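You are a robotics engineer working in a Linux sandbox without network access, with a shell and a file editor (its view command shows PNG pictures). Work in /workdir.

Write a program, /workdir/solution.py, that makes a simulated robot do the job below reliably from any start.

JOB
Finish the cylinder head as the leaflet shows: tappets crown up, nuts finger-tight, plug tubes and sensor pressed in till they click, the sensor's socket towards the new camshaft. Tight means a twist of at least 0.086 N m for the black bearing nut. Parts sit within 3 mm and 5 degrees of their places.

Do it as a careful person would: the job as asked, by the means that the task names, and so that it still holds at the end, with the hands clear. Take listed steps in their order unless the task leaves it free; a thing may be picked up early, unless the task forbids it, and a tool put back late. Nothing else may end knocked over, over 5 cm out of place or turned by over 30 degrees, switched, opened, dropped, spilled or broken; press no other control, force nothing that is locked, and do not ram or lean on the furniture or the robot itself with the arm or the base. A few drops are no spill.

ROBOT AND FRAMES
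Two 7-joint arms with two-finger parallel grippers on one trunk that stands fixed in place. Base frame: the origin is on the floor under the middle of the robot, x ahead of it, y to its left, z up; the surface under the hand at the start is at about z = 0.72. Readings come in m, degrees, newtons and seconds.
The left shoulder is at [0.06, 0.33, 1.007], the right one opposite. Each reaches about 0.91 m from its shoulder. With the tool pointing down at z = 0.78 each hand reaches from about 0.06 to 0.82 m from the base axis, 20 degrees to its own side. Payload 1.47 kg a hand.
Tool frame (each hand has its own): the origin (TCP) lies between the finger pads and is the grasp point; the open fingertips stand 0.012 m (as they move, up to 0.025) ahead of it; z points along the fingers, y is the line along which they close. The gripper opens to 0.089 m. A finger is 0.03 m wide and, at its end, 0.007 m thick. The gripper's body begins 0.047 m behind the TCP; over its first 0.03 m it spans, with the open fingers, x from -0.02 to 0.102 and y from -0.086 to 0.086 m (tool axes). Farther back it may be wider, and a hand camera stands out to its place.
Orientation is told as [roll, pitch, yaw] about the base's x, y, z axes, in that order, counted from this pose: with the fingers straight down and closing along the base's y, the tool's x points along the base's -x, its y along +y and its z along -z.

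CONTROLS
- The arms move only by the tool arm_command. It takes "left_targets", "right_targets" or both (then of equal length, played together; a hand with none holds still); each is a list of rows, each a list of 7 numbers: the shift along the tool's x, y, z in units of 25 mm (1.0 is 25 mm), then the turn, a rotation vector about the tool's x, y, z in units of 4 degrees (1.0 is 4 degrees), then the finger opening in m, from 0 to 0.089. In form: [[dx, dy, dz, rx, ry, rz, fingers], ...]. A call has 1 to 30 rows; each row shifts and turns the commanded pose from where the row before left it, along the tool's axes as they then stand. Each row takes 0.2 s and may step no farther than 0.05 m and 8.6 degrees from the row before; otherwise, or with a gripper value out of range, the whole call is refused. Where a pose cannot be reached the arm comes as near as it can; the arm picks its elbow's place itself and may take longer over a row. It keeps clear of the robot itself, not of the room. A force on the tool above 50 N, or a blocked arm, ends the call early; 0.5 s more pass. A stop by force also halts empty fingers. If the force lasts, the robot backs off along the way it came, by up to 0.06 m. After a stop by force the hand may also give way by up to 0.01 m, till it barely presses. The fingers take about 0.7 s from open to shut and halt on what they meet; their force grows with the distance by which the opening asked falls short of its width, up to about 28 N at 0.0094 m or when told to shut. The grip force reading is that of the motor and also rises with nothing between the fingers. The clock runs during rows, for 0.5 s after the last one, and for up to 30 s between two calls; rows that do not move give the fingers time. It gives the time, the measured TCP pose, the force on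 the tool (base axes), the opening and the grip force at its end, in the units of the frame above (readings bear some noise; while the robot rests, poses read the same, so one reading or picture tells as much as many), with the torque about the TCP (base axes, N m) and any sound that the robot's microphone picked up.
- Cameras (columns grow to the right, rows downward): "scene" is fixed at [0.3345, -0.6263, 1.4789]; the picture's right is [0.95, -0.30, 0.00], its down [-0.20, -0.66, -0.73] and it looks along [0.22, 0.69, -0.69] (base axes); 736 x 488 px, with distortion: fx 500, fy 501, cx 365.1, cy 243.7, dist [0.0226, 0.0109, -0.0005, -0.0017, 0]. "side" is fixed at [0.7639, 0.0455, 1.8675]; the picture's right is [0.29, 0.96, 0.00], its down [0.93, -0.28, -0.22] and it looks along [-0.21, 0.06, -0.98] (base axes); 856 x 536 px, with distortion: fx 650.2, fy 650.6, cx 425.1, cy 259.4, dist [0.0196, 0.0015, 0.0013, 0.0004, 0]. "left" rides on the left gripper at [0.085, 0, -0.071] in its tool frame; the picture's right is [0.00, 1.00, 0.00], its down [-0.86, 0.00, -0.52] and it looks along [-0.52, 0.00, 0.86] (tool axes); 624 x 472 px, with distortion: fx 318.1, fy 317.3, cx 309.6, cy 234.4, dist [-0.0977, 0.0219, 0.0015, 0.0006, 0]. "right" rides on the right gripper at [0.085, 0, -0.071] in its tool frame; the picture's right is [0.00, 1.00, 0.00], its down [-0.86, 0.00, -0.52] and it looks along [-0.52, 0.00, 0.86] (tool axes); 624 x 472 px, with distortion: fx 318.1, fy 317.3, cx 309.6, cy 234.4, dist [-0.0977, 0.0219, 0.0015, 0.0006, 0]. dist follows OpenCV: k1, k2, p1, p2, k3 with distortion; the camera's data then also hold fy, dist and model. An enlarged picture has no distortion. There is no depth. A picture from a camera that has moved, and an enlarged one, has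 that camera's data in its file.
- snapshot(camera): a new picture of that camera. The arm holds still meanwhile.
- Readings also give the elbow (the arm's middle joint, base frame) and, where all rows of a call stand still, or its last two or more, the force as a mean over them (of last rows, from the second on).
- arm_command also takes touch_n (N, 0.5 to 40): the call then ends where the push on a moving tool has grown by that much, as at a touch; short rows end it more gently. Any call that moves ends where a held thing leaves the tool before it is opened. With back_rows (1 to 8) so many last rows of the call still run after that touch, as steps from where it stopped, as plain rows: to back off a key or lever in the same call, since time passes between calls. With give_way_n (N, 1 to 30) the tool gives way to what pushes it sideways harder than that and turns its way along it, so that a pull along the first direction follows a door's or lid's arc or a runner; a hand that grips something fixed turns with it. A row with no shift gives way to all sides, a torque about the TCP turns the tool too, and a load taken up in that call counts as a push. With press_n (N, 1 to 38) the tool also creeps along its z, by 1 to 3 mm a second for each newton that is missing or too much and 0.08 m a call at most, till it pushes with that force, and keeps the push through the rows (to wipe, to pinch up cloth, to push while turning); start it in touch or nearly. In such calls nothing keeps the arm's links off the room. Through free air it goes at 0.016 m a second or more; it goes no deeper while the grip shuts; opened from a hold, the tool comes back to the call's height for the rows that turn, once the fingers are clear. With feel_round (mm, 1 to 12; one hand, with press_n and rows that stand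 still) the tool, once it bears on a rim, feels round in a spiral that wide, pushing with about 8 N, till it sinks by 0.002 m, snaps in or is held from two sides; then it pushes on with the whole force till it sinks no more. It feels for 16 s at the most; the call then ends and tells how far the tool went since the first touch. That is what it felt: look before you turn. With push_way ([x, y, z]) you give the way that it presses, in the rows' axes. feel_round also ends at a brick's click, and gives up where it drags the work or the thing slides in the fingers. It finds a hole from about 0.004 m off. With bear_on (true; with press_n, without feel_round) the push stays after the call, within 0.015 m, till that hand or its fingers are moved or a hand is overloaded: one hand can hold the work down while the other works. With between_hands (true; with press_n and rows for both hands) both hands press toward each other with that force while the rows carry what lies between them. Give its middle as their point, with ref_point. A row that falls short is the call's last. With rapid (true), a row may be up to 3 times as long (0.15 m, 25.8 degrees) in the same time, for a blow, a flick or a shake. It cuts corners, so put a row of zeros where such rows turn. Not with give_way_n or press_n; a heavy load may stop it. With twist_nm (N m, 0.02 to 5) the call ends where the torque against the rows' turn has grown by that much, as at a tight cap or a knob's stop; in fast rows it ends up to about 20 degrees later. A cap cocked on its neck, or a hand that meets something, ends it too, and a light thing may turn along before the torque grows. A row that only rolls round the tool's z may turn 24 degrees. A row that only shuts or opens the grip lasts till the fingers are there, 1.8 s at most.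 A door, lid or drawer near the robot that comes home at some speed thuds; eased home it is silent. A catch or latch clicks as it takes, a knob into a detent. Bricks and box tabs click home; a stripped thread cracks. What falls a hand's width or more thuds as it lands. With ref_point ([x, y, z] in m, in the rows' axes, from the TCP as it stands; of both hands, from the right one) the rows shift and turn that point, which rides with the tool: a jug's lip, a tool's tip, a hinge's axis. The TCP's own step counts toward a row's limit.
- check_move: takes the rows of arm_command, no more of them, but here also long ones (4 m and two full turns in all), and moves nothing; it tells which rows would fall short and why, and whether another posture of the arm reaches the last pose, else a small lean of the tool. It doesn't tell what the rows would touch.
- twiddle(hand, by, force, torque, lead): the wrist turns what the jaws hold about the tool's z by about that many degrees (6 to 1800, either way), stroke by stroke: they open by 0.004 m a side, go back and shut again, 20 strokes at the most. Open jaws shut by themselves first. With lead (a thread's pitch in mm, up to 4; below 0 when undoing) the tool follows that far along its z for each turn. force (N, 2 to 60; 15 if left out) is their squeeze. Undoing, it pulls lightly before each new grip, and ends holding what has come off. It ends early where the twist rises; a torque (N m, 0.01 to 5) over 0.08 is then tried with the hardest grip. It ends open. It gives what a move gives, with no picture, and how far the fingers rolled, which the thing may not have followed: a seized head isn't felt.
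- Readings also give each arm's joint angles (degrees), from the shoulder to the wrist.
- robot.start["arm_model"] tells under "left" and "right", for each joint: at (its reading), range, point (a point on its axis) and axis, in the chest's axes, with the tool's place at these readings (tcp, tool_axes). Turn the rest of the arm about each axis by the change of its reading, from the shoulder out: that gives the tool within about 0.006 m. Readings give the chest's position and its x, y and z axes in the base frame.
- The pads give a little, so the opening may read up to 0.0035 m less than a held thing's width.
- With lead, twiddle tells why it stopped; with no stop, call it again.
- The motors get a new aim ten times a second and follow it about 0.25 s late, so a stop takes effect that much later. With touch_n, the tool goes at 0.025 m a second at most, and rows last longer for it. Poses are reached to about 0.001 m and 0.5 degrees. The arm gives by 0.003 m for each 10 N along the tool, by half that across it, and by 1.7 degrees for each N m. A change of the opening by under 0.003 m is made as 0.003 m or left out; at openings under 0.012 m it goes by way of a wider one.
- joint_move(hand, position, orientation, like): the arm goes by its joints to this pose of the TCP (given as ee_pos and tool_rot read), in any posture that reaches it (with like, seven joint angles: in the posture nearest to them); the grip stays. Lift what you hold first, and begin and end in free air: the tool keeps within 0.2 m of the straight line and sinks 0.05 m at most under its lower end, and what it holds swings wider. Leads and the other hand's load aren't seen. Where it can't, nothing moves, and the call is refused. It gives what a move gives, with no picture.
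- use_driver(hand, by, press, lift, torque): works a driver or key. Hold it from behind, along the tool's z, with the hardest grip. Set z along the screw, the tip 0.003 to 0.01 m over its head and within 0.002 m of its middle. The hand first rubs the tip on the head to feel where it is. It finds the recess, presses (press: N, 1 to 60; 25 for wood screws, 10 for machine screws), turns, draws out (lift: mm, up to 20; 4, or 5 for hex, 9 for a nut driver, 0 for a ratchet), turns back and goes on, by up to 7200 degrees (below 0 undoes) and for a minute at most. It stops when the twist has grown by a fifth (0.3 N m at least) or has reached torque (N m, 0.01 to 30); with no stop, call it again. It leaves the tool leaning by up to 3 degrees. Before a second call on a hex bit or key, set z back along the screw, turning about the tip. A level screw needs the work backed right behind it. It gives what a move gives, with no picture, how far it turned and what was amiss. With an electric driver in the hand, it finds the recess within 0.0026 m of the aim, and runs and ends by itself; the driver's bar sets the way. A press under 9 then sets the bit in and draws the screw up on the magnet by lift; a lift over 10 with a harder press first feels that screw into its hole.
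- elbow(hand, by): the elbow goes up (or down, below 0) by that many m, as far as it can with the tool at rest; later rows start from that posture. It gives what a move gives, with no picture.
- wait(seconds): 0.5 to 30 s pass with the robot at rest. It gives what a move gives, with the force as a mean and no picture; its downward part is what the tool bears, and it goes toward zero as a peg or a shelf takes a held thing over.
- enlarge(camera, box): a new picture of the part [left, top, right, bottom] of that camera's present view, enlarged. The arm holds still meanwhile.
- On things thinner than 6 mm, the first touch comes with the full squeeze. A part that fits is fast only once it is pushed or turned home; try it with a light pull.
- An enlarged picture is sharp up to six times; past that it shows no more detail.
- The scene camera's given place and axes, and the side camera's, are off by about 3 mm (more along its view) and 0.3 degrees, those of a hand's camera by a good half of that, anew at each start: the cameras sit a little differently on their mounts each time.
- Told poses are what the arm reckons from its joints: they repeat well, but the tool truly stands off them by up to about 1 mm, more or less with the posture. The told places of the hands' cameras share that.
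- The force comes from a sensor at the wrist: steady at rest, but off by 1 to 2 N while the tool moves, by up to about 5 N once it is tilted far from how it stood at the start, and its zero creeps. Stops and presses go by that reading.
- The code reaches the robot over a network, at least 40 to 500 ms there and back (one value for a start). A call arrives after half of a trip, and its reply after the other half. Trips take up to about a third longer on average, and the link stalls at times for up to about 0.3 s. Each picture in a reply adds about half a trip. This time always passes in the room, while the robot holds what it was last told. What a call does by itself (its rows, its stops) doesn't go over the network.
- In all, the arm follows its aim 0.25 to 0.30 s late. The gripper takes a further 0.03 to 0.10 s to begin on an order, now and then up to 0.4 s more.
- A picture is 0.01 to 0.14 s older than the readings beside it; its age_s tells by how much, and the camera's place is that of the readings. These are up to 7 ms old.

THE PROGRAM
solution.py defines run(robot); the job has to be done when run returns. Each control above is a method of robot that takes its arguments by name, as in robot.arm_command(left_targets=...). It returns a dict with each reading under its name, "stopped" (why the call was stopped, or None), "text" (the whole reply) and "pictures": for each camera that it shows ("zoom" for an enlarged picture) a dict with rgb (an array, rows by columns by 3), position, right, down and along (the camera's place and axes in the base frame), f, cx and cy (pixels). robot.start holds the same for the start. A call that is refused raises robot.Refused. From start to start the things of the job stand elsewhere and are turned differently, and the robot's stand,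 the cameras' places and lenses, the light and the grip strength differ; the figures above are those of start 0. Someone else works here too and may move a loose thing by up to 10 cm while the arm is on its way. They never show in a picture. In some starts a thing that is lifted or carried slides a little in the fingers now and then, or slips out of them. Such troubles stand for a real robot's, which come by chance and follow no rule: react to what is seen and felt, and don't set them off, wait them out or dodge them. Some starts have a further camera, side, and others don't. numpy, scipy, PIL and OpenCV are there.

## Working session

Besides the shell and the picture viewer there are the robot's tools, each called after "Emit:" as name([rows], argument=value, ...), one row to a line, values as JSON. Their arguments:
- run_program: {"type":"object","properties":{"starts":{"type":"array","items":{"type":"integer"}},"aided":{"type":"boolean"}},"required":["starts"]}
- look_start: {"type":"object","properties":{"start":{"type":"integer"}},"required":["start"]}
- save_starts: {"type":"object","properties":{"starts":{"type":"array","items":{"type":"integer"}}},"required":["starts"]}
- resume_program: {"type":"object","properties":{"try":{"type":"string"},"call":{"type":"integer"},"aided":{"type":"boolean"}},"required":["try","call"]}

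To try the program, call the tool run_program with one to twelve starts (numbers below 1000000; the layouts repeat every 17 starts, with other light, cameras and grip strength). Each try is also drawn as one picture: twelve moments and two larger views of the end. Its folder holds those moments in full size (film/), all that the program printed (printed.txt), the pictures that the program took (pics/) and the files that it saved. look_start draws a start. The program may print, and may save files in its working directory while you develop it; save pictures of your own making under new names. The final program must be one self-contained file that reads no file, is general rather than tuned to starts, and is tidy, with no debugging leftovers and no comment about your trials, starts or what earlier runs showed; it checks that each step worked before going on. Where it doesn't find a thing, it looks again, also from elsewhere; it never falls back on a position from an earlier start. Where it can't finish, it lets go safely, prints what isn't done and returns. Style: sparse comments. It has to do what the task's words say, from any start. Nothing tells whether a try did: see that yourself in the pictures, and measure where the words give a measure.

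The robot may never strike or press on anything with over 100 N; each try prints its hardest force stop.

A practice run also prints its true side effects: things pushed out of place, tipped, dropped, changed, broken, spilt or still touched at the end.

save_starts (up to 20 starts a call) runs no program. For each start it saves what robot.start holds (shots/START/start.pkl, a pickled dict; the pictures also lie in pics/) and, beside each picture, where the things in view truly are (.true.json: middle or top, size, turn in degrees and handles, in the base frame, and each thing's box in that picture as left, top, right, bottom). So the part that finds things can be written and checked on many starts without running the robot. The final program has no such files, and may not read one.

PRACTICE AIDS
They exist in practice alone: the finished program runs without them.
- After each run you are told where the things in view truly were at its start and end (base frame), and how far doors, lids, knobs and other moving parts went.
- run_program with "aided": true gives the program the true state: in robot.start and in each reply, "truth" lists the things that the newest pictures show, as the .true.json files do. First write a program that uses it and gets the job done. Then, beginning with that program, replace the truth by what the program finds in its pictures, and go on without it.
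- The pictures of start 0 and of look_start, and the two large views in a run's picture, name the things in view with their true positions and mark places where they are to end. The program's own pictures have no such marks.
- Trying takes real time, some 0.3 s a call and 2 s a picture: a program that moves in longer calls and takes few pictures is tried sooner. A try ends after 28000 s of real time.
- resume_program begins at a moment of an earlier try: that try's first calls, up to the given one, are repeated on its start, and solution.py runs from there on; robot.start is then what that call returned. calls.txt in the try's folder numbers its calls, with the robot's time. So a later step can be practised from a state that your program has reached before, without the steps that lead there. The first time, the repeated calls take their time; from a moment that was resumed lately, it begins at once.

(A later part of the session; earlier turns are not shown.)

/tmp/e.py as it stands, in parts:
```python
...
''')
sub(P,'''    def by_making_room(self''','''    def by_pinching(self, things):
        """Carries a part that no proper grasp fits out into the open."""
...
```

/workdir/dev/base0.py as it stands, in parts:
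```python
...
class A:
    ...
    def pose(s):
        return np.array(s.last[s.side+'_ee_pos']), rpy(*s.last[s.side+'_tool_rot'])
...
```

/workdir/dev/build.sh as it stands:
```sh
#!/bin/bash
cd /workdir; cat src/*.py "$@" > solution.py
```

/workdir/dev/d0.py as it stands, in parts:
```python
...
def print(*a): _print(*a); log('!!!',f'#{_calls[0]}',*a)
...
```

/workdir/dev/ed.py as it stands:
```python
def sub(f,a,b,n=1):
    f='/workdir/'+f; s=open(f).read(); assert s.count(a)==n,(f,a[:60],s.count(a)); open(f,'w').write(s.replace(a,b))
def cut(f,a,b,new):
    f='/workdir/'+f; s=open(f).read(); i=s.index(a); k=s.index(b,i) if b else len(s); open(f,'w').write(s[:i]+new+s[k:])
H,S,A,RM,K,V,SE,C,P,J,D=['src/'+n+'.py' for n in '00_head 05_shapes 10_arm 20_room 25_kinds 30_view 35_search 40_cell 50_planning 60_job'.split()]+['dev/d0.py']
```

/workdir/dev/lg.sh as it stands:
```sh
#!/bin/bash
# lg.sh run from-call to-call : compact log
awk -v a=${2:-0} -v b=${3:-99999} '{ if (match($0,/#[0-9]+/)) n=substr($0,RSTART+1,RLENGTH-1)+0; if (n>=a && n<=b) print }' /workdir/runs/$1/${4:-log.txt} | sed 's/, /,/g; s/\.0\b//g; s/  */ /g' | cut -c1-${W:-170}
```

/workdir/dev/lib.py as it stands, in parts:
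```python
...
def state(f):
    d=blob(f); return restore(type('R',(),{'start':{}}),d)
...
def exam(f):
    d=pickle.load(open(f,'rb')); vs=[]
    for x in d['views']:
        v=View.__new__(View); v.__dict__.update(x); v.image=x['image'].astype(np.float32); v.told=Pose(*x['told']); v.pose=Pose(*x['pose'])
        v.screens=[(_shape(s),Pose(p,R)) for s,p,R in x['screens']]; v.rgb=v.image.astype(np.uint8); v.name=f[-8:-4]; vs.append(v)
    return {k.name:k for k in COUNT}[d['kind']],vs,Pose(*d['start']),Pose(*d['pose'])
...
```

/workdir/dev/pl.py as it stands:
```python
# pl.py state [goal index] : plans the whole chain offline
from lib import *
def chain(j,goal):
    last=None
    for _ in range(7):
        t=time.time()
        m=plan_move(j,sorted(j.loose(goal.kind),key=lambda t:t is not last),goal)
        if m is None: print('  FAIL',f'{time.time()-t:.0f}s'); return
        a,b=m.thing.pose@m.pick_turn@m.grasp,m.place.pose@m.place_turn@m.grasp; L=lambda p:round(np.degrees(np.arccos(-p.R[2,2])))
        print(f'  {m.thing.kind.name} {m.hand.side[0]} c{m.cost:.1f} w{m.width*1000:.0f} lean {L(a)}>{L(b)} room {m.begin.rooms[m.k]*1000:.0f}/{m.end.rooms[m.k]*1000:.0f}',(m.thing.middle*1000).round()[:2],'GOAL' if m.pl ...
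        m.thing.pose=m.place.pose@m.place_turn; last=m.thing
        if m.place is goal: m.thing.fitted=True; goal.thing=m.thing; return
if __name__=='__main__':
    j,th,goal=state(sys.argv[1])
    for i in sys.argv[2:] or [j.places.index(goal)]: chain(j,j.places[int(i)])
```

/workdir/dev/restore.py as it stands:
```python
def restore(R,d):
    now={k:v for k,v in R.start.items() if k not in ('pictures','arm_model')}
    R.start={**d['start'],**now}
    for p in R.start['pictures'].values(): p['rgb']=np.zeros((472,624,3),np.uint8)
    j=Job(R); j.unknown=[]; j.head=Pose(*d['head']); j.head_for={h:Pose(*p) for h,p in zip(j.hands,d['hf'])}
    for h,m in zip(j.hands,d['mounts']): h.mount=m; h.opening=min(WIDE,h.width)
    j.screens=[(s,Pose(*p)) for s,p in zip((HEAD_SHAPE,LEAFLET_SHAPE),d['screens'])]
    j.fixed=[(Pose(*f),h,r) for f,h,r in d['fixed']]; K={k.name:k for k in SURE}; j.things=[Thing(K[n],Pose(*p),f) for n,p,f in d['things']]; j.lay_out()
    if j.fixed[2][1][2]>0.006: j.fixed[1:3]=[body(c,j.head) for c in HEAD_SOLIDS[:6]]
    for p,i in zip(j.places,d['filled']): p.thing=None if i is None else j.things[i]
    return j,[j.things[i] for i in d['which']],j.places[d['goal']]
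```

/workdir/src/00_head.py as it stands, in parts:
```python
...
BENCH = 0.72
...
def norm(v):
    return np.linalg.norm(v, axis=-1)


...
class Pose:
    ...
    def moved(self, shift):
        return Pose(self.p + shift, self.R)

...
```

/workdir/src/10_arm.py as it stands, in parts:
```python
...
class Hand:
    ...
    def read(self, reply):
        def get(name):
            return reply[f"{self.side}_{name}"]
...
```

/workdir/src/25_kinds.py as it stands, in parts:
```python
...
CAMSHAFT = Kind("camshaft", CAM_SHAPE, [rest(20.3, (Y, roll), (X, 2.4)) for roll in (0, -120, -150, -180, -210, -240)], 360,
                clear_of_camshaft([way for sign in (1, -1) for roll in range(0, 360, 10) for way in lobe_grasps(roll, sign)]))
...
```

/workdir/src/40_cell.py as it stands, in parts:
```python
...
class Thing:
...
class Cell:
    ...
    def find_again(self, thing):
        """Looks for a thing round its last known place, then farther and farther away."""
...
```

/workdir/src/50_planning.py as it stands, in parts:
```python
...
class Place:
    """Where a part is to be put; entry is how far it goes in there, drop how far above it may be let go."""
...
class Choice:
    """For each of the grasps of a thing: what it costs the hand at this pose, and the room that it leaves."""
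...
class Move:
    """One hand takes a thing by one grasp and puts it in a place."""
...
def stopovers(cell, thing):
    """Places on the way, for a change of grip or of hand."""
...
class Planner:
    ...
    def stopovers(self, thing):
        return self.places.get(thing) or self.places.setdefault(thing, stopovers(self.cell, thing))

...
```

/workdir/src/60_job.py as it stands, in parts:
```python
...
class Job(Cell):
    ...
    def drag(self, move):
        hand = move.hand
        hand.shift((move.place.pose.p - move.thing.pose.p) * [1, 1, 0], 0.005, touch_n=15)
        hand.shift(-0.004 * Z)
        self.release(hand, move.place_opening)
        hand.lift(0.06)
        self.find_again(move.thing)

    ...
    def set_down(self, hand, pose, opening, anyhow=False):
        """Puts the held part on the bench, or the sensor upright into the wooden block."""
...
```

```bash
cd /workdir/dev; python3 - <<'EOF'
s=open('/tmp/e.py').read()
s=s[:s.index("sub(P,'''    def by_making_room")]
s+='''
sub(P,"""    def by_making_room(self""",\'\'\'    def by_pinching(self, things):
        """Carries a part that no proper grasp fits out into the open."""
        thing, cell = things[0], self.cell
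        if thing.kind is not CAMSHAFT and "makeshifts" not in self.choices:
            ways, lowest = pinches(thing.kind, thing.pose), (thing.pose @ np.vstack(thing.kind.shape.solids))[:, 2].min()
            shifts = [[*(place.pose @ thing.kind.middle - thing.middle)[:2], BENCH - lowest] for place in self.stopovers(thing)[-8:]]
            places = [Place(thing.kind, thing.pose.moved(shift)) for shift in np.unique(shifts, axis=0) if norm(shift) > 0.04]
            begins = [Choice(cell, hand, thing, thing.pose, ways) for hand in cell.hands]
            self.choices["makeshifts"] = [(0, place, begin, Choice(cell, begin.hand, thing, place.pose, ways))
                                          for begin in begins for place in places if np.isfinite(begin.costs.min())]
        return self.makeshifts(thing)

    def makeshifts(self, thing):
        moves = [(cost, Move(thing, *move)) for cost, *move in self.choices.get("makeshifts", ())]
        return [(cost + move.cost, move) for cost, move in moves if np.isfinite(cost + move.cost)]

    def by_making_room(self\'\'\')
sub(P,"""not self.choices.get("drags"):""",""""makeshifts" not in self.choices:""")
sub(P,"""            self.choices["drags"] = links
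        moves = [(cost, Move(thing, *move)) for cost, *move in self.choices.get("drags", ())]
        return [(cost + move.cost, move) for cost, move in moves if np.isfinite(cost + move.cost)]
""","""            self.choices["makeshifts"] = links
        return self.makeshifts(thing)
""")
sub(P,"planner.by_dragging, planner.by_making_room","planner.by_dragging, planner.by_pinching, planner.by_making_room")
sub(J,"if not -0.0045 < hand.width - move.width < 0.0035:","if not -0.0045 - 0.3 * move.width * move.makeshift < hand.width - move.width < 0.0035:")
sub(J,"""                    self.drag(move)
""","""                    self.drag(move)
                elif move.makeshift:
                    self.set_down(move.hand, move.place.pose @ move.place_turn, move.place_opening, anyhow=True)
                    self.find_again(move.thing)
""")
'''
open('/tmp/e.py','w').write(s)
EOF
cp /tmp/e.py e_.py; python3 e_.py; rm e_.py
cat > a.py <<'EOF'
from pl import *
j,th,goal=state(sorted(glob.glob('../runs/027_start26/state00*'))[0])
k,vs,a,p=exam(sorted(glob.glob('../runs/027_start26/exam*'))[1]); t=Thing(k,p); j.things.append(t)
chain(j,j.places[6])
EOF
python3 a.py; cat d0.py
```

```text
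  sensor r c1.4 w42 lean 0>0 room 5/8 [ 668. -113.] [ 413. -173.  734.] z-0.0 drop0.0 drag0 1s
  sensor r c5.0 w29 lean 17>0 room 8/8 [ 420. -171.] [ 553. -430.  731.] z0.0 drop0 drag0 23s
  sensor r c10.0 w38 lean 60>30 room 8/2 [ 560. -431.] [ 619. -220.  740.] z1.0 drop0.0 drag0 22s
  sensor r c1.3 w22 lean 0>0 room 8/8 [ 613. -226.] GOAL 1s


# ======== dev
GO_ON=True
import pickle, time, sys, traceback
def mm(v): return np.round(np.asarray(v)*1000,1).tolist()
def dg(R): return np.round(np.degrees(rotvec(R)),1).tolist()
_n=[0]; _calls=[0]; _last={}; _t0=time.time()
def log(*a,f='log.txt'):
    with open(f,'a') as o: o.write(' '.join(map(str,a))+'\n')
_print=print
def print(*a): _print(*a); log('!!!',f'#{_calls[0]}',*a)
def shot(v,items,tag,gain=1.5,pre='o'):
    im=np.ascontiguousarray(np.clip(255*(v.image[...,::-1]/255.)**(1/gain),0,255).astype(np.uint8))
    for sh,pose in items:
        for u in v.project(pose@sh.outline(pose,v.pose.p,v.screens)[0]):
            if np.all(np.abs(u)<5000): cv2.circle(im,tuple(np.round(u*16).astype(int).tolist()),12,(0,255,0),-1,cv2.LINE_AA,4)
    cv2.putText(im,f'#{_calls[0]} {tag}',(2,18),0,0.65,(255,255,0),2); cv2.imwrite(f'{pre}{_calls[0]:04d}.jpg',im)
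class Spy:
    def __init__(s,r): s.r=r; s.start=r.start; s.Refused=r.Refused
    def __getattr__(s,name):
        def call(**k):
            try: r=getattr(s.r,name)(**k)
            except s.Refused as e: log('REFUSED',name,str(e)[:200]); raise
            _calls[0]+=1
            side=k.get('hand') or k.get('camera') or ('left' if 'left_targets' in k else 'right'); rows=k.get(side+'_targets')
            opts={a:b for a,b in k.items() if a not in ('hand','camera','like','position','orientation','box','push_way') and 'targets' not in a}
            if name=='enlarge': pass
            else:
                t=f"#{_calls[0]} {name[:5]} {side[0]} {len(rows) if rows else ''} {opts or ''} p{mm(r[side+'_ee_pos'])} r{r[side+'_tool_rot']} F{r[side+'_ft_force']} M{r[side+'_moment']} w{r[side+'_gripper_width']*1000:.1f} {r.get('heard') or ''} {r.get('fingers rolled') or ''} {(r['stopped'] or '').split('): ')[-1].split('; the comm')[0][:70]}"
                log(t,f='trace.txt')
                if 'feel_round' in k or name=='twiddle': log(f'#{_calls[0]}',r['text'].replace('\n',' | '),f='texts.txt')
                if r.get('heard') or 'feel_round' in k or (r['stopped'] and 'touch_n' not in k and 'the twist' not in r['stopped']): log('    ',t)
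            return r
        return call
_refine=refine
def refine(views,shape,pose,*a,**k):
    p,q=_refine(views,shape,pose,*a,**k); fr=sys._getframe(1); who=fr.f_code.co_name
    _last.setdefault('fits',[]).extend([(p,q)]*(who!='spot' and sys._getframe(2).f_code.co_name!='spot')); _last['view']=views[0] if views else None; _last['fits']=_last['fits'][-400:]
    if who=='<genexpr>': who=sys._getframe(2).f_code.co_name
    if who in ('pick','see_deck','set_down'):
        log(f'  #{_calls[0]} {who} q={q:.2f}',mm(p.p-pose.p),dg(p.R@pose.R.T)); shot(views[0],[(shape,p)],f'{who} {q:.2f}')
    return p,q
def wrap(cls,name,after,before=lambda *a,**k:None):
    f=getattr(cls,name)
    def g(*a,**k):
        _last['fits']=[]; b=before(*a,**k); r=f(*a,**k)
        try: after(r,b,*a,**k)
        except Exception as e: log('devbug',name,repr(e)[:80])
        return r
    setattr(cls,name,g)
def _grip(r,b,j,h):
    q=[x[1] for x in _last['fits'] if np.array_equal(x[0].R,r.R)]; d=h.pose.R.T
    log(f'  #{_calls[0]} grip q={q[0]:.2f} q0={_last["fits"][0][1]:.2f} max={max(x[1] for x in _last["fits"]):.2f} tool:',mm(d@(r@h.held.kind.middle-b@h.held.kind.middle)),dg(d@r.R@b.R.T@d.T),f'w{h.width*1000:.1f}'); shot(_last['view'],[(h.held.kind.shape,r.moved(-h.drift))],f'grip {q[0]:.2f}')
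wrap(Job,'see_grip',_grip,lambda j,h:h.pose@h.grip.inv)
wrap(Job,'lower',lambda r,b,j,h,tool,*a:log(f'  #{_calls[0]} lower',mm(h.pose.p-tool.p),h.force.tolist(),bool(h.stopped)))
wrap(Job,'press_home',lambda r,b,j,h,*a:log(f'  #{_calls[0]} pressed',mm(h.pose.p[2]),h.force.tolist()))
wrap(Job,'screw_down',lambda r,b,j,h,g,z:log(f'  #{_calls[0]} screwed',r,mm(z),'tips',mm(h.pose.p[2]-g.p[2]-tip_reach(.013))))
wrap(Job,'start_thread',lambda r,b,j,h,g:log(f'  #{_calls[0]} thread',r,mm(h.pose.p[2]-b),h.force.tolist()),lambda j,h,g:h.pose.p[2])
_cv=Job.close_views
def close_views(j,*a):
    _last['close']=_cv(j,*a); return _last['close']
Job.close_views=close_views
def _exam(r,b,j,t):
    vs=_last['close']; k=t.kind; best={}
    for p,q in _last['fits']:
        key=float(round(p.R[2,2]*2)/2); best[key]=max(best.get(key,0),round(q,2))
    log(f'  #{_calls[0]} examine',k.name,r,mm(t.middle),'moved',mm(t.middle-b.p-b.R@k.middle),'z',t.pose.R[:,2].round(2).tolist(),best,len(vs))
    n=_calls[0]
    for i,v in enumerate(vs): _calls[0]=n-len(vs)+1+i; shot(v,[(k.shape,t.pose)],f'exam {r}',pre='e')
    pickle.dump(dict(kind=k.name,start=(b.p,b.R),pose=(t.pose.p,t.pose.R),ok=r,views=[dict(image=v.image.astype(np.float16),told=(v.told.p,v.told.R),pose=(v.pose.p,v.pose.R),focal=v.focal,centre=v.centre,bend=v.bend,size=v.size,screens=[([c*1000 for c in s.solids],p.p,p.R) for s,p in v.screens if s is HEAD_SHAPE or norm(p.p-t.middle)<0.25]) for v in vs]),open(f'exam{n:04d}.pkl','wb'))
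wrap(Job,'examine',_exam,lambda j,t:t.pose)
def _sits(r,b,j,h,place,views):
    log(f'  #{_calls[0]} sits q={r[1]:.2f}',mm(r[0].p-place.pose.p),dg(r[0].R@place.pose.R.T)); shot(_last['view'],[(place.kind.shape,j.head_for[h]@j.head.inv@r[0])],f'sits {r[1]:.2f}')
wrap(Job,'sits',_sits)
def _found(r,b,j,views,*a,**k):
    r=[t for t in j.things if t not in b]; gone=[(t.kind.name,mm(t.middle)) for t in b if t not in j.things]
    if gone: log('  gone',gone)
    for v in views: v.screens=v.screens[:3]
    log(f'  #{_calls[0]} seen',[(t.kind.name[-6:],mm(t.middle),float(round(t.pose.R[2,2],1))) for t in r] if len(r)<8 else {k.name:sum(t.kind is k for t in r) for k in SURE})
    if len(views)==1: shot(views[0],[(t.kind.shape,t.pose) for t in r],'rescan')
wrap(Job,'recognise',_found,lambda j,*a,**k:list(j.things))
wrap(Job,'lay_out',lambda r,b,j:[log(h.side,mm(h.mount[:3]),np.degrees(h.mount[3:]).round(2),mm(j.head_for[h].p)) for h in j.hands])
_pm=plan_move
def plan_move(j,things,goal,*a):
    P=lambda x:(x.p,x.R); t=time.time()
    pickle.dump(dict(start={k:v for k,v in j.robot.start.items() if k not in ('pictures','truth')},head=P(j.head),hf=[P(j.head_for[h]) for h in j.hands],lens={h.side:{k:v for k,v in j.robot.start['pictures'][h.side].items() if k!='rgb'} for h in j.hands},mounts=[h.mount for h in j.hands],fixed=[(P(f),h,r) for f,h,r in j.fixed],
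        screens=[P(p) for _,p in j.screens],filled=[j.things.index(p.thing) if p.thing in j.things else None for p in j.places],
        things=[(t.kind.name,P(t.pose),t.fitted) for t in j.things],which=[j.things.index(t) for t in things],goal=j.places.index(goal)),open(f'state{j.places.index(goal):02d}_{_calls[0]:04d}.pkl','wb'))
    m=_pm(j,things,goal,*a)
    if m is None: log(f'!!! #{_calls[0]} no plan',goal.kind.name,[mm(t.middle) for t in things]); return m
    log(f'#{_calls[0]} {goal.kind.name.upper()} {j.places.index(goal)}',m.hand.side,'cost',round(m.cost,1),'from',mm(m.thing.middle),'grasp',mm(m.grasp.p),dg(m.grasp.R),'' if m.place is goal else f'via {m.thing.kind.name} {mm(m.place.pose.p)} z{m.place.pose.R[2,2]:.1f} drop{m.place.drop} drag{int(m.drags)}',f'plan {time.time()-t:.0f}s T{time.time()-_t0:.0f}')
    return m
_fill=Job.fill
def fill(j,place):
    try: _fill(j,place)
    except Trouble as e:
        log('!!! SKIP',e)
        if any(h.held for h in j.hands): raise
if GO_ON: Job.fill=fill
_run=run
def run(robot):
    try: _run(Spy(robot))
    except Exception as e: log(traceback.format_exc()[-900:]); _print('CRASH',repr(e)[:100])
    log('END',_calls[0],f'T{time.time()-_t0:.0f}')
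```

```bash
cd /workdir; cat dev/res.py; ls runs/027_start40/state1* runs/027_start47/state1*
```

```text
# res.py state.pkl [experiment.py]  -> solution.py that resumes from that state (experiment defines exp(j,things,goal))
import sys,os,base64,subprocess
sys.path.insert(0,'/workdir/dev'); from lib import *
d=blob(os.path.abspath(sys.argv[1])); n=int(sys.argv[1][-8:-4])
t=open('/workdir/dev/restore.py').read()+f'''
import base64
def exp(j,things,goal):
    for p in j.places:
        if not p.thing: j.fill(p)
    j.withdraw()
'''+(open(sys.argv[2]).read() if len(sys.argv)>2 else '')+f'''
def run(robot):
    _calls[0]={n}
    try: exp(*restore(Spy(robot),pickle.loads(base64.b64decode({base64.b64encode(pickle.dumps(d))!r}))))
    except Exception: log(traceback.format_exc()[-900:])
    log('END',_calls[0],f'T{{time.time()-_t0:.0f}}')
'''
open('/tmp/tail.py','w').write(t); subprocess.run(['/workdir/dev/build.sh','dev/d0.py','/tmp/tail.py'])
runs/027_start40/state10_0421.pkl
runs/027_start40/state11_0449.pkl
runs/027_start47/state10_0411.pkl
runs/027_start47/state11_0445.pkl
runs/027_start47/state11_0468.pkl
```

```bash
cd /workdir; python3 dev/res.py runs/027_start40/state11_0449.pkl
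```

```text
(no output)
```

Emit:
resume_program(try="027_start40", call=449)

```text
start 40: the program ran to its end; ended at 2965 s after 512 calls; force stops 0; side effects: none; picture: runs/028_start40/film.png
truly, at the start (base frame, m): bucket tappet middle [0.736, 0.058, 0.732], turned -99.0 degrees; bucket tappet middle [0.468, 0.122, 0.732], turned 23.0 degrees; bucket tappet middle [0.774, 0.005, 0.732], turned 28.0 degrees; bucket tappet middle [0.538, 0.186, 0.732], turned -138.0 degrees; bucket tappet middle [0.391, 0.357, 0.732], turned 96.0 degrees; bucket tappet middle [0.606, 0.264, 0.732], turned -79.0 degrees; inlet camshaft middle [0.287, 0.008, 0.74], turned 87.0 degrees; bearing cap middle [0.47, -0.346, 0.73], turned -88.0 degrees; bearing cap middle [0.607, -0.329, 0.73], turned 10.0 degrees; bearing cap middle [0.603, -0.47, 0.73], turned -62.0 degrees; black bearing nut middle [0.382, -0.201, 0.725], turned 173.0 degrees; black bearing nut middle [0.543, -0.526, 0.725], turned 2.0 degrees; plug tube middle [0.639, -0.066, 0.733], turned -119.0 degrees; black bearing nut middle [0.504, -0.503, 0.725], turned 153.0 degrees; black bearing nut middle [0.513, -0.409, 0.725], turned 0.0 degrees; plug tube middle [0.369, 0.12, 0.733], turned 32.0 degrees
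truly, at the end (base frame, m): bucket tappet middle [0.448, -0.043, 0.788], turned 144.0 degrees; bucket tappet middle [0.448, -0.207, 0.788], turned 125.0 degrees; bucket tappet middle [0.448, 0.003, 0.788], turned -31.0 degrees; bucket tappet middle [0.448, -0.161, 0.788], turned -6.0 degrees; bucket tappet middle [0.448, -0.125, 0.788], turned -17.0 degrees; bucket tappet middle [0.448, -0.08, 0.788], turned -68.0 degrees; inlet camshaft middle [0.448, -0.089, 0.815], turned -90.0 degrees; bearing cap middle [0.448, -0.102, 0.826], turned 91.0 degrees; bearing cap middle [0.448, -0.02, 0.826], turned 90.0 degrees; bearing cap middle [0.448, -0.184, 0.826], turned 90.0 degrees; black bearing nut middle [0.469, -0.02, 0.841], turned -47.0 degrees; black bearing nut middle [0.469, -0.102, 0.841], turned -167.0 degrees; plug tube middle [0.515, -0.102, 0.808], turned 100.0 degrees; black bearing nut middle [0.427, -0.184, 0.841], turned 16.0 degrees; black bearing nut middle [0.469, -0.184, 0.841], turned 136.0 degrees; plug tube middle [0.515, -0.184, 0.808], turned -14.0 degrees
Trying again: a nut slipped out of the fingers.
Trying again: the fingers met something at the nut.
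Trying again: a plug tube slipped out of the fingers.
Trying again: a plug tube slipped out of the fingers.
```

```bash
cd /workdir; cut -c1-170 runs/028_start40/log.txt | grep -v "see_deck\| pick q" | head -120
```

```text
left [-1.6, 0.1, -0.3] [-0.01  0.11  0.03] [515.2, -103.5, 720.3]
right [-0.2, -1.2, -4.1] [-0.09 -0.14 -0.04] [514.4, -102.2, 719.9]
#449 NUT 11 right cost 2.2 from [503.7, -503.3, 725.6] grasp [0.0, 0.0, 28.6] [0.0, 180.0, 0.0]  plan 2s T347
  #464 grip q=0.55 q0=0.55 max=0.57 tool: [-0.3, 0.4, -0.3] [0.0, -0.7, 0.0] w12.7
  #473 lower [0.3, -0.2, 7.3] [-0.8, 0.3, -0.2] True
  #475 thread True -0.5 [-3.7, -2.2, -2.9]
  #483 screwed True 7.1 tips 2.5
  #487 sits q=0.68 [-0.6, 0.1, 0.6] [0.3, 0.1, 45.7]
#487 NUT 12 right cost 2.2 from [512.4, -407.7, 725.6] grasp [0.0, 0.0, 28.6] [0.0, 180.0, 0.0]  plan 1s T463
  #502 grip q=0.68 q0=0.68 max=0.69 tool: [-0.4, 0.5, -0.4] [-0.0, -0.9, -0.0] w12.7
  #511 lower [0.4, -0.8, 7.5] [-0.1, -0.4, -0.7] True
  #513 thread True -0.6 [-4.1, 0.5, -3.2]
  #523 screwed True 7.1 tips 3.4
  #527 sits q=0.67 [-0.7, 0.2, 0.7] [0.5, -0.1, -14.1]
#527 NUT 13 right cost 2.1 from [542.1, -526.1, 725.6] grasp [0.0, 0.0, 28.6] [0.0, 180.0, 0.0]  plan 1s T577
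     #536 joint r   p[548.2, -490.3, 930.1] r[-0.1, -0.4, 108.8] F[-1.9, -0.4, -1.5] M[0.07, -0.23, -0.01] w0.0 thud  the held thing left the tool
!!! #536 Trying again: a nut slipped out of the fingers.
  #545 examine nut True [548.9, -498.2, 726.8] moved [-0.2, -0.0, 1.3] z [-0.01, 0.01, 1.0] {-1.0: 0.35, 1.0: 0.79, 0.0: 0.3, 0.5: 0.22} 3
  #545 seen [('nut', [548.9, -498.2, 726.8], 1.0)]
#545 NUT 13 left cost 3.3 from [354.5, -269.4, 725.6] grasp [0.0, 0.0, 28.6] [0.0, 180.0, 0.0]  plan 2s T607
  #559 grip q=0.66 q0=0.66 max=0.68 tool: [-0.3, -0.0, -0.3] [0.0, -2.4, -0.0] w13.2
  #568 lower [-0.8, -0.1, 7.0] [-1.7, 1.9, 2.2] True
  #570 thread True -0.5 [1.4, 0.7, 0.6]
  #579 screwed True 7.1 tips 3.8
  #583 sits q=0.78 [-0.4, 0.0, 0.8] [-0.1, 0.1, -14.9]
#583 NUT 14 right cost 2.2 from [548.9, -498.2, 726.8] grasp [0.0, 0.0, 28.6] [0.0, 180.0, 0.0]  plan 1s T731
  #599 grip q=0.59 q0=0.59 max=0.61 tool: [0.1, 0.4, 0.1] [0.0, -1.0, 0.0] w12.7
  #604 lower [-0.2, 0.7, 9.0] [-1.2, 0.1, 0.6] True
     #605 arm_c r 2 {'press_n': 10, 'feel_round': 1.5} p[469.0, -102.0, 872.5] r[0.0, 0.8, -59.1] F[-6.7, -2.3, 9.0] M[-0.04, -0.01, 0.0] w12.7   
  #607 thread True -0.2 [-4.1, 0.0, -3.1]
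  #617 screwed True 7.1 tips 4.5
  #621 sits q=0.72 [-0.2, -0.0, 0.7] [-0.0, -0.2, -17.0]
#621 NUT 15 right cost 3.9 from [317.2, -385.4, 725.6] grasp [0.0, 0.0, 30.1] [0.0, 180.0, 0.0]  plan 1s T854
  #634 grip q=0.57 q0=0.57 max=0.63 tool: [-0.1, 0.4, -0.1] [0.0, -0.7, 0.0] w12.7
  #638 lower [0.3, 0.0, 7.8] [-1.3, 0.1, 0.6] True
  #640 thread True -0.4 [-1.9, -1.9, -1.9]
  #650 screwed True 7.1 tips 3.8
  #654 sits q=0.63 [-0.1, 0.1, 0.7] [0.4, 0.4, -14.2]
#654 NUT 16 left cost 12.5 from [380.5, -199.7, 725.6] grasp [-2.7, 0.0, 32.5] [0.0, 165.0, 0.0]  plan 1s T960
!!! #664 Trying again: the fingers met something at the nut.
  #678 examine nut True [381.6, -200.5, 726.7] moved [0.0, 0.1, 1.1] z [0.0, -0.0, 1.0] {-1.0: 0.32, 1.0: 0.69, 0.0: 0.25, 0.5: 0.22} 3
  #678 seen [('nut', [381.6, -200.5, 726.7], 1.0)]
#678 NUT 16 left cost 16.4 from [381.6, -200.5, 726.7] grasp [-6.6, 0.0, 28.3] [0.0, 173.0, 0.0]  plan 1s T992
  #695 grip q=0.68 q0=0.68 max=0.68 tool: [-0.3, -0.0, -0.2] [0.0, -0.6, -0.0] w12.7
  #704 lower [-0.1, -0.5, 7.9] [0.1, 0.4, 1.2] True
  #706 thread True -0.2 [1.3, -0.1, 0.4]
  #712 screwed True 7.1 tips 5.0
  #716 sits q=0.74 [-0.0, 0.0, 0.7] [0.1, -0.0, -16.6]
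#716 PLUG TUBE 17 left cost 5.4 from [370.1, 118.7, 733.2] grasp [19.1, 0.0, 45.0] [-0.0, -120.0, -0.0] via plug tube [468.9, 157.0, 720.0] z1.0 drop0 drag0 plan 70s T116
  #729 grip q=0.81 q0=0.81 max=0.81 tool: [0.2, -0.1, -1.1] [0.0, 0.1, 0.0] w24.8
  #737 lower [-0.1, 0.1, 1.0] [0.4, 1.2, 0.4] True
#740 PLUG TUBE 17 left cost 1.3 from [468.8, 157.1, 753.0] grasp [0.0, 0.0, 53.1] [0.0, 180.0, 0.0]  plan 11s T1201
  #754 grip q=0.58 q0=0.45 max=0.58 tool: [0.6, 0.0, 2.7] [0.0, 1.1, 0.0] w25.9
  #764 lower [0.4, -0.6, 0.7] [-1.0, 3.3, 9.3] False
     #765 arm_c l 12 {'touch_n': 15} p[516.4, -184.2, 823.1] r[0.2, -0.8, -179.4] F[-0.9, 5.3, 14.8] M[0.12, 0.2, 0.01] w26.5 snap  
  #771 pressed 865.2 [0.8, 1.9, 2.1]
  #775 sits q=0.73 [-0.0, -0.0, 0.7] [-0.0, -0.0, 0.1]
#775 PLUG TUBE 18 left cost 8.7 from [637.4, -65.5, 733.2] grasp [-16.5, 0.0, 61.8] [0.0, 135.0, 0.0] via plug tube [329.2, 76.5, 720.0] z1.0 drop0 drag0 plan 68s T1303
  #790 grip q=0.73 q0=0.73 max=0.73 tool: [1.2, -0.2, -1.1] [-0.0, -0.3, 0.0] w27.3
  #798 lower [0.2, 0.0, 0.9] [0.9, 0.8, 0.4] True
#801 PLUG TUBE 18 left cost 1.0 from [329.4, 76.7, 752.9] grasp [0.0, 0.0, 53.1] [0.0, 180.0, 0.0]  plan 17s T1349
  #814 grip q=0.58 q0=0.58 max=0.58 tool: [-0.4, 0.0, 0.0] [-0.0, 0.9, 0.0] w26.7
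  #823 lower [1.1, -1.1, 0.6] [-0.7, 3.6, 11.0] False
     #824 arm_c l 12 {'touch_n': 15} p[517.1, -102.5, 820.2] r[0.5, -0.5, 179.8] F[-2.4, 7.2, 17.7] M[-0.1, 0.2, -0.12] w26.5 snap  
  #831 pressed 865.1 [0.4, 0.8, 1.8]
  #835 sits q=0.72 [0.1, 0.1, 0.6] [-0.0, -0.1, 0.1]
#835 PLUG TUBE 19 left cost 5.4 from [628.5, 65.0, 733.2] grasp [19.1, 0.0, 45.0] [-0.0, -120.0, -0.0] via plug tube [488.8, 197.1, 720.0] z1.0 drop0 drag0 plan 66s T1447
     #850 joint l   p[594.8, 127.6, 888.7] r[27.8, -14.5, -177.6] F[1.7, -1.3, -0.2] M[0.16, 0.23, -0.17] w0.0 thud  the held thing left the tool
!!! #850 Trying again: a plug tube slipped out of the fingers.
  #860 examine plug tube True [568.4, 104.3, 733.2] moved [0.0, -0.0, 0.0] z [-0.57, 0.82, 0.02] {0.0: 0.67} 3
  #860 seen [('g tube', [568.4, 104.3, 733.2], 0.0)]
#860 PLUG TUBE 19 left cost 6.9 from [568.4, 104.3, 733.2] grasp [-16.5, 0.0, 44.8] [0.0, 135.0, 0.0] via plug tube [508.5, 297.1, 720.0] z1.0 drop0 drag0 plan 73s T1552
     #869 arm_c l 5  p[561.4, 116.0, 799.4] r[-0.2, 43.5, 124.4] F[1.0, 1.2, 0.9] M[-0.03, 0.17, -0.14] w0.0   the held thing left the tool
!!! #869 Trying again: a plug tube slipped out of the fingers.
  #872 seen []
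  #874 seen []
  #899 examine plug tube True [746.4, 167.6, 734.0] moved [0.7, -0.5, 0.9] z [-0.2, 0.98, 0.02] {0.0: 0.68, -1.0: 0.12} 3
  #899 seen [('g tube', [746.4, 167.6, 734.0], 0.0)]
  #901 seen []
#901 PLUG TUBE 19 left cost 10.2 from [746.4, 167.6, 734.0] grasp [-18.6, 0.0, 46.9] [0.0, 135.0, 0.0] via plug tube [508.4, 317.1, 720.0] z1.0 drop0 drag0 plan 60s T1677
  #915 grip q=0.64 q0=0.64 max=0.64 tool: [-0.0, 0.1, 0.2] [-0.0, -0.0, -0.0] w24.8
  #923 lower [0.1, 0.3, 0.7] [1.0, 0.9, 0.3] True
#926 PLUG TUBE 19 left cost 3.1 from [508.5, 317.4, 752.8] grasp [4.0, 0.0, 53.1] [0.0, 180.0, 0.0]  plan 6s T1707
  #939 grip q=0.55 q0=0.55 max=0.55 tool: [-0.1, -0.1, 0.0] [0.0, 0.9, 0.0] w26.7
  #948 lower [1.3, -0.5, 0.6] [-0.9, 2.2, 9.8] False
     #949 arm_c l 12 {'touch_n': 15} p[513.3, -20.0, 820.7] r[0.1, -0.3, 165.2] F[-3.9, 5.5, 17.4] M[-0.16, 0.12, 0.01] w27.3 snap  
  #955 pressed 865.0 [0.9, 1.9, 2.0]
  #959 sits q=0.72 [0.2, -0.1, 0.5] [-0.0, 0.1, 0.3]
END 961 T1737
```

View /workdir/runs/028_start40/film.png

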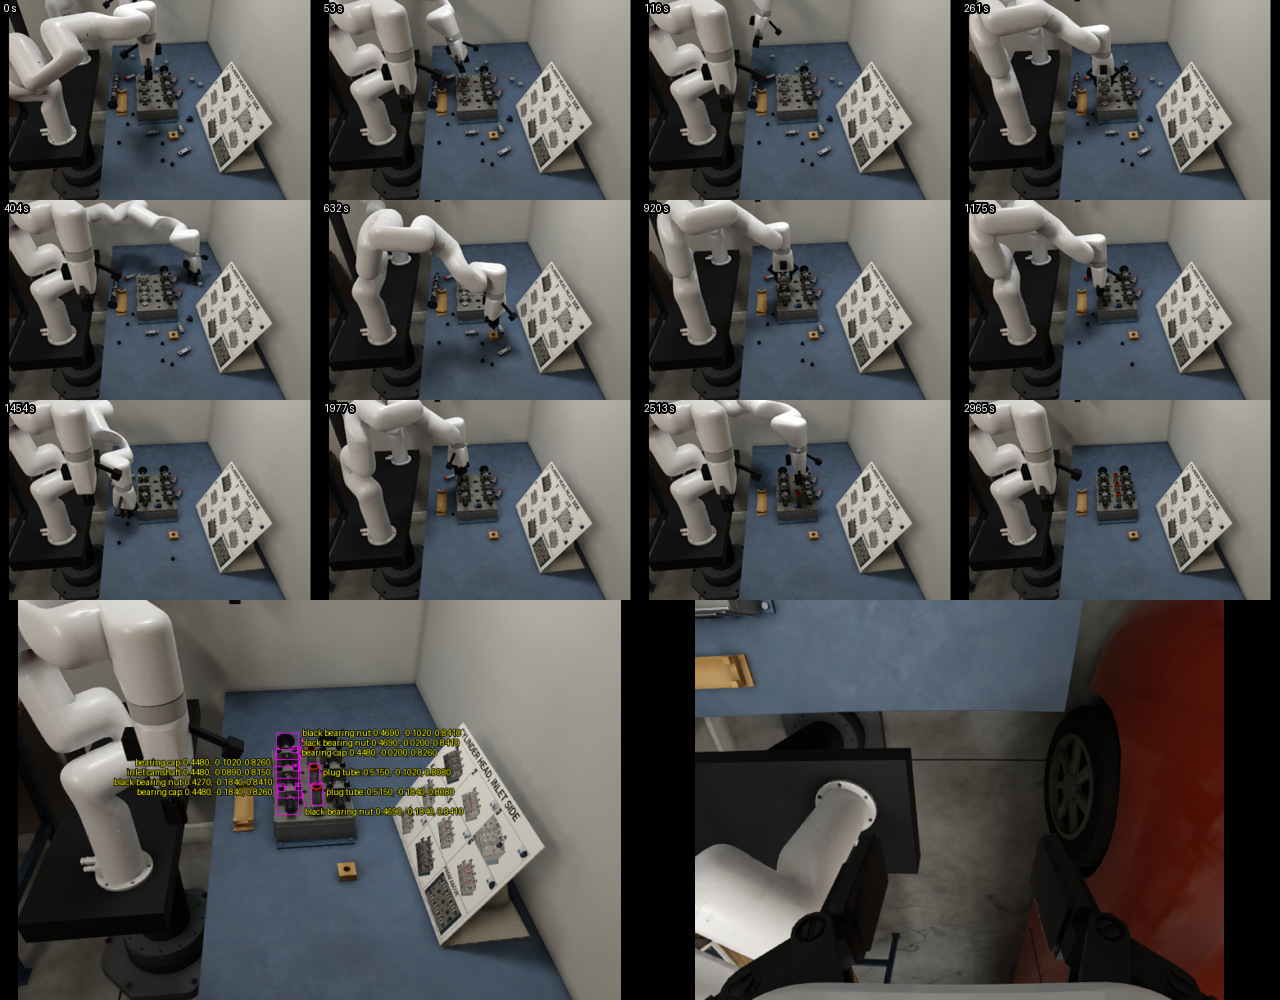

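```bash
cd /workdir; W=175 dev/lg.sh 028_start40 473 484 trace.txt;  W=175 dev/lg.sh 028_start40 705 712 trace.txt; grep "^#48[23]" runs/028_start40/texts.txt | cut -c1-700;  W=175 dev/lg.sh 028_start40 660 665 trace.txt
```

```text
#473 arm_c r 12 {'touch_n': 12} p[427.3,-184.3,872.3] r[0,0.6,-60.1] F[-0.8,0.3,-0.2] M[-0.09,-0.11,0.01] w12.7 the force on the tool changed by as much as was asked
#474 arm_c r 16 {'press_n': 4} p[426.4,-183.7,871.8] r[0.3,0.4,-179.7] F[-4.3,-2.6,3.7] M[-0.01,-0.06,0] w12.7 
#475 arm_c r 8 {'touch_n': 10} p[426.4,-183.7,871.8] r[0.3,0.5,-179.7] F[-3.7,-2.2,-2.9] M[-0.03,0,0] w12.7 the force on the tool changed by as much as was asked
#476 arm_c r 1 p[426.7,-183.5,872.2] r[0.2,0.5,-179.7] F[-0.6,0.4,-0.4] M[-0.08,-0.09,0] w21.3 
#477 arm_c r 1 p[426.4,-183.7,871.8] r[0.2,0.5,-179.7] F[-0.5,0.3,-0.5] M[-0.05,-0.08,0] w26.5 
#478 arm_c r 1 {'touch_n': 6} p[428.7,-184.2,871.9] r[-0.3,0.5,-179.7] F[-1,0.2,-0.8] M[-0.03,-0.14,0] w26.5 
#479 arm_c r 1 p[427.3,-183.3,870.4] r[0.2,0,-179.7] F[-0.6,0.3,-0.5] M[-0.04,-0.09,0] w26.5 
#480 arm_c r 1 p[427.2,-183.7,871.6] r[0.2,0,-179.7] F[-0.6,0.5,-0.2] M[-0.07,-0.09,0] w26.5 
#481 twidd r {'by': 1080,'force': 15,'torque': 0.125,'lead': 1.25} p[427,-183.9,867] r[-0.3,-0.7,50] F[-0.8,0,-0.6] M[0.01,-0.13,0] w21.3 1030 
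#482 twidd r {'by': 1080,'force': 15,'torque': 0.125,'lead': 1.25} p[427.2,-183.9,863.2] r[-0.5,0,169.8] F[-0.8,-0.1,-0.1] M[0.02,-0.12,0] w21.3 1004 the twist at the wrist ro
#483 twidd r {'by': 1080,'force': 15,'torque': 0.125,'lead': 0.05} p[427.3,-183.9,863.2] r[-0.3,-0.1,166.3] F[-0.9,0.3,-0.3] M[-0.04,-0.14,0] w21.3 1 the twist at the wrist ro
#484 arm_c r 8 {'give_way_n': 4} p[427.2,-183.7,887.3] r[-0.3,0,166.2] F[-0.9,0.6,-0.7] M[-0.09,-0.13,0] w21.3 
#705 arm_c l 16 {'press_n': 4} p[465.4,-25.6,872.2] r[-0.5,-6.6,60.4] F[0.2,0.7,3.6] M[-0.04,0.16,0.05] w12.7 
#706 arm_c l 8 {'touch_n': 10} p[465.4,-25.6,872.2] r[-0.5,-6.5,60.4] F[1.3,-0.1,0.4] M[-0.07,0.14,0.01] w12.7 the force on the tool changed by as much as was asked
#707 arm_c l 1 p[465.3,-25.6,872.2] r[-0.5,-6.5,60.4] F[0.8,0.3,0.6] M[-0.03,0.15,0.03] w21.3 
#708 arm_c l 1 p[465.4,-25.6,872.2] r[-0.5,-6.5,60.4] F[0.7,0.3,0.6] M[-0.04,0.14,0.03] w26.5 
#709 arm_c l 3 {'touch_n': 6} p[469,-20,871.3] r[0.3,0.2,60.4] F[0.7,0.1,0.8] M[0,0.13,0.02] w26.5 
#710 twidd l {'by': 1080,'force': 15,'torque': 0.125,'lead': 1.25} p[469,-20.7,867.9] r[0.8,0.2,-50.2] F[1,0.7,0.3] M[-0.1,0.18,0.01] w21.3 1010 
#711 twidd l {'by': 1080,'force': 15,'torque': 0.125,'lead': 1.25} p[468.5,-20.5,865.5] r[0.3,-0.7,47.6] F[0.9,0.9,0.8] M[-0.13,0.15,0.02] w21.3 1029 the twist at the wrist ro
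#712 twidd l {'by': 1080,'force': 15,'torque': 0.125,'lead': 0.8396402023035376} p[468.7,-20.3,865.5] r[0.3,-0.7,43.5] F[1.1,0,0.4] M[0,0.18,0.03] w21.3 1 the twist at the wri
#482 t: 1174.8 | left_ee_pos: [0.33, 0.36, 1.13] | left_tool_rot: [0.2, 0.1, 179.9] | left_ft_force: [1.0, 0.6, 0.9] | left_mean force: [1.04, 0.4, 0.55] | left_moment: [-0.09, 0.15, 0.0] | left_gripper_width: 0.0359 | left_gripper_force: 0.1 | left_joint angles: [-6.2, -38.0, -0.2, 123.1, 0.1, 94.8, -6.4] | left_elbow: [-0.078, 0.315, 1.2699] | right_ee_pos: [0.4272, -0.1839, 0.8632] | right_tool_rot: [-0.5, 0.0, 169.8] | right_ft_force: [-0.8, -0.1, -0.1] | right_mean force: [-0.88, -0.04, 0.05] | right_moment: [0.02, -0.12, 0.0] | right_gripper_width: 0.0213 | right_gripper_force: 0.1 | right_joint angles: [9.2, -5.4, 12.3, 141.5, 2.2, 43.5, 30.0] | right_elbow: [0.0819, -0.3152, 1.304] |
#483 t: 1185.9 | left_ee_pos: [0.33, 0.36, 1.13] | left_tool_rot: [0.2, 0.1, 179.9] | left_ft_force: [1.1, 0.5, 0.8] | left_mean force: [1.07, 0.43, 0.54] | left_moment: [-0.08, 0.18, -0.01] | left_gripper_width: 0.0359 | left_gripper_force: 0.2 | left_joint angles: [-6.2, -38.0, -0.2, 123.1, 0.1, 94.8, -6.4] | left_elbow: [-0.078, 0.315, 1.2699] | right_ee_pos: [0.4273, -0.1839, 0.8632] | right_tool_rot: [-0.3, -0.1, 166.3] | right_ft_force: [-0.9, 0.3, -0.3] | right_mean force: [-0.82, 0.34, -0.35] | right_moment: [-0.04, -0.14, 0.0] | right_gripper_width: 0.0213 | right_gripper_force: 0.1 | right_joint angles: [9.0, -5.3, 12.5, 141.4, 2.1, 43.7, 33.7] | right_elbow: [0.0821, -0.3151, 1.30
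#660 arm_c l 1 p[377.6,-200.2,822.1] r[0,-15,10.7] F[1.2,0.7,1] M[-0.1,0.23,0.01] w20 
#662 arm_c l 2 p[379.4,-201.7,802.2] r[0,-14.9,22.7] F[0.7,0.7,0.8] M[-0.11,0.15,0.02] w20 
#663 arm_c l 10 {'touch_n': 4} p[379.1,-201,790.5] r[-0.1,-15,22.6] F[0.5,0.1,1.6] M[-0.09,0.21,0.01] w20 the force on the tool changed by as much as was asked
#664 arm_c l 5 p[379.1,-201.4,840.8] r[-0.1,-14.9,22.6] F[0.7,0.9,0.5] M[-0.14,0.14,-0.01] w20 
#665 arm_c l 2 p[379.7,-201.5,900.4] r[-0.1,-14.9,22.6] F[0.6,0.7,0.9] M[-0.12,0.15,0] w20 
```

```bash
cd /workdir; cat > solution.py <<'EOF'
import numpy as np
def run(robot):
    def cmd(rows,**k):
        return robot.arm_command(right_targets=rows,**k)
    def show(tag,r): print(tag,r['right_tool_rot'][2],r['right_moment'][2],r['right_ee_pos'][2],round(r['right_gripper_width']*1000,1),r['right_gripper_force'],r['stopped'] or '')
    show('open',cmd([[0,0,0,0,0,0,0.021]]*2))
    show('shut',cmd([[0,0,0,0,0,0,0.0]]))
    out=[]
    for i in range(8):
        r=cmd([[0,0,0,0,0,0.125,0.0]]); out.append((r['right_tool_rot'][2],r['right_moment'][2]))
        if abs(r['right_moment'][2])>0.085: break
    print('tighten',out); out=[]
    for i in range(30):
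        r=cmd([[0,0,0,0,0,-0.2,0.0]]); out.append((r['right_tool_rot'][2],r['right_moment'][2]))
    print('undo',out); out=[]
    for i in range(40):
        r=cmd([[0,0,0,0,0,0.25,0.0]]); out.append((r['right_tool_rot'][2],r['right_moment'][2]))
        if abs(r['right_moment'][2])>0.3: break
    print('tighten',out)
EOF
```

```text
(no output)
```

Emit:
resume_program(try="028_start40", call=483)

```text
start 40: the program ran to its end; ended at 1267 s after 73 calls; force stops 0; side effects: ch nut2 is still touched; picture: runs/029_start40/film.png
truly, at the start (base frame, m): bucket tappet middle [0.736, 0.058, 0.732], turned -99.0 degrees; bucket tappet middle [0.468, 0.122, 0.732], turned 23.0 degrees; bucket tappet middle [0.774, 0.005, 0.732], turned 28.0 degrees; bucket tappet middle [0.538, 0.186, 0.732], turned -138.0 degrees; bucket tappet middle [0.391, 0.357, 0.732], turned 96.0 degrees; bucket tappet middle [0.606, 0.264, 0.732], turned -79.0 degrees; inlet camshaft middle [0.287, 0.008, 0.74], turned 87.0 degrees; bearing cap middle [0.47, -0.346, 0.73], turned -88.0 degrees; bearing cap middle [0.607, -0.329, 0.73], turned 10.0 degrees; bearing cap middle [0.603, -0.47, 0.73], turned -62.0 degrees; black bearing nut middle [0.382, -0.201, 0.725], turned 173.0 degrees; black bearing nut middle [0.543, -0.526, 0.725], turned 2.0 degrees; plug tube middle [0.639, -0.066, 0.733], turned -119.0 degrees; black bearing nut middle [0.504, -0.503, 0.725], turned 153.0 degrees; black bearing nut middle [0.513, -0.409, 0.725], turned 0.0 degrees; plug tube middle [0.369, 0.12, 0.733], turned 32.0 degrees
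truly, at the end (base frame, m): bucket tappet middle [0.448, -0.043, 0.788], turned 144.0 degrees; bucket tappet middle [0.448, -0.207, 0.788], turned 125.0 degrees; bucket tappet middle [0.448, 0.003, 0.788], turned -31.0 degrees; bucket tappet middle [0.448, -0.125, 0.788], turned -17.0 degrees; inlet camshaft middle [0.448, -0.089, 0.815], turned -90.0 degrees; bearing cap middle [0.448, -0.102, 0.826], turned 90.0 degrees; bearing cap middle [0.448, -0.02, 0.826], turned 90.0 degrees; bearing cap middle [0.448, -0.184, 0.826], turned 90.0 degrees; black bearing nut middle [0.382, -0.201, 0.725], turned 173.0 degrees; black bearing nut middle [0.543, -0.526, 0.725], turned 2.0 degrees; plug tube middle [0.639, -0.066, 0.733], turned -119.0 degrees; black bearing nut middle [0.427, -0.184, 0.841], turned 11.0 degrees; black bearing nut middle [0.513, -0.409, 0.725], turned 0.0 degrees; plug tube middle [0.369, 0.12, 0.733], turned 32.0 degrees; black bearing nut middle [0.356, -0.27, 0.725], turned 101.0 degrees; black bearing nut middle [0.317, -0.386, 0.725], turned -8.0 degrees
open 166.2 0.0 0.863 21.3 0.0 
shut 166.2 -0.04 0.863 13.2 27.9 
tighten [(165.8, 0.1)]
undo [(166.3, -0.1), (167.2, -0.09), (168.1, -0.1), (168.6, -0.18), (169.5, -0.14), (170.5, -0.15), (171.0, -0.15), (172.1, -0.07), (172.7, -0.13), (173.7, -0.06), (174.5, -0.08), (175.0, -0.09), (175.9, -0.03), (176.9, -0.1), (177.8, -0.04), (178.4, -0.08), (179.4, -0.06), (179.9, -0.02), (-179.1, -0.05), (-178.5, -0.07), (-177.5, -0.04), (-176.9, -0.03), (-175.9, -0.04), (-175.2, -0.03), (-174.3, -0.02), (-173.5, -0.02), (-172.9, -0.01), (-171.8, 0.02), (-171.2, -0.01), (-170.4, -0.02)]
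tighten [(-170.9, 0.01), (-171.9, 0.02), (-172.9, 0.01), (-173.9, 0.01), (-174.9, 0.01), (-176.0, 0.03), (-177.0, 0.05), (-178.0, 0.03), (-178.9, 0.03), (-179.9, 0.07), (179.1, 0.09), (178.0, 0.05), (177.1, 0.1), (176.2, 0.07), (175.1, 0.12), (174.1, 0.08), (173.2, 0.11), (172.2, 0.15), (171.2, 0.13), (170.0, 0.16), (169.1, 0.15), (168.0, 0.16), (167.2, 0.16), (166.3, 0.19), (165.1, 0.18), (164.3, 0.13), (163.2, 0.21), (162.2, 0.2), (161.5, 0.21), (160.2, 0.19), (159.5, 0.16), (158.3, 0.2), (157.6, 0.19), (156.3, 0.2), (155.4, 0.2), (154.4, 0.19), (153.1, 0.22), (152.4, 0.2), (151.4, 0.23), (150.5, 0.21)]
```

```bash
cd /workdir; dev/build.sh dev/d0.py; cat dev/sum.py
```

```text
# sum.py run... : one line per part + troubles
import sys,re,glob
for R in sys.argv[1:]:
  for d in sorted(glob.glob('/workdir/runs/'+R+'*')):
    L=open(d+'/log.txt').read().split('\n'); out=[]; cur=None
    for l in L:
        m=re.match(r'#(\d+) ([A-Z ]+) (\d+) (\w)\w+ cost (\S+)',l)
        if m: out.append(f" {m[3]}{m[4]}"+('d' if 'drag1' in l else 'V' if re.search(r'drop0\.0\d',l) else 'v' if 'via' in l else ''))
        elif ' examine ' in l:
            m=re.search(r'examine (.*?) (True|False) .* z \[.*, (\S+)\]',l); out.append(f"<{m[1][-3:]} z{m[3]}>" if m[2]=='True' else 'x')
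        elif 'thread False' in l: out.append('(nothread)')
        elif 'feel_round' in l: out.append('f')
        elif 'screwed False' in l: out.append('(loose)')
        elif l.startswith('!!!') or l.startswith('REFUSED') or 'Error' in l or l.startswith('END'): out.append(' {'+l[:110].replace('Trying again: ','').replace('!!! ','').replace(' out of the fingers.','')+'}')
        elif 'thud' in l or 'crack' in l: out.append('[thud/crack '+l.split()[0]+']')
        elif ' sits ' in l:
            m=re.search(r'q=(\S+) (\[.*?\]) (\[.*?\])',l); p=eval(m[2]); r=eval(m[3])
            if float(m[1])<.42 or max(map(abs,p))>1.6 or max(map(abs,r[:2]))>2: out.append(f'<{l.split()[0]} q{m[1]} {p} {r[:2]}>'.replace(', ',','))
    print(d.split('/')[-1],''.join(out).rstrip())
```

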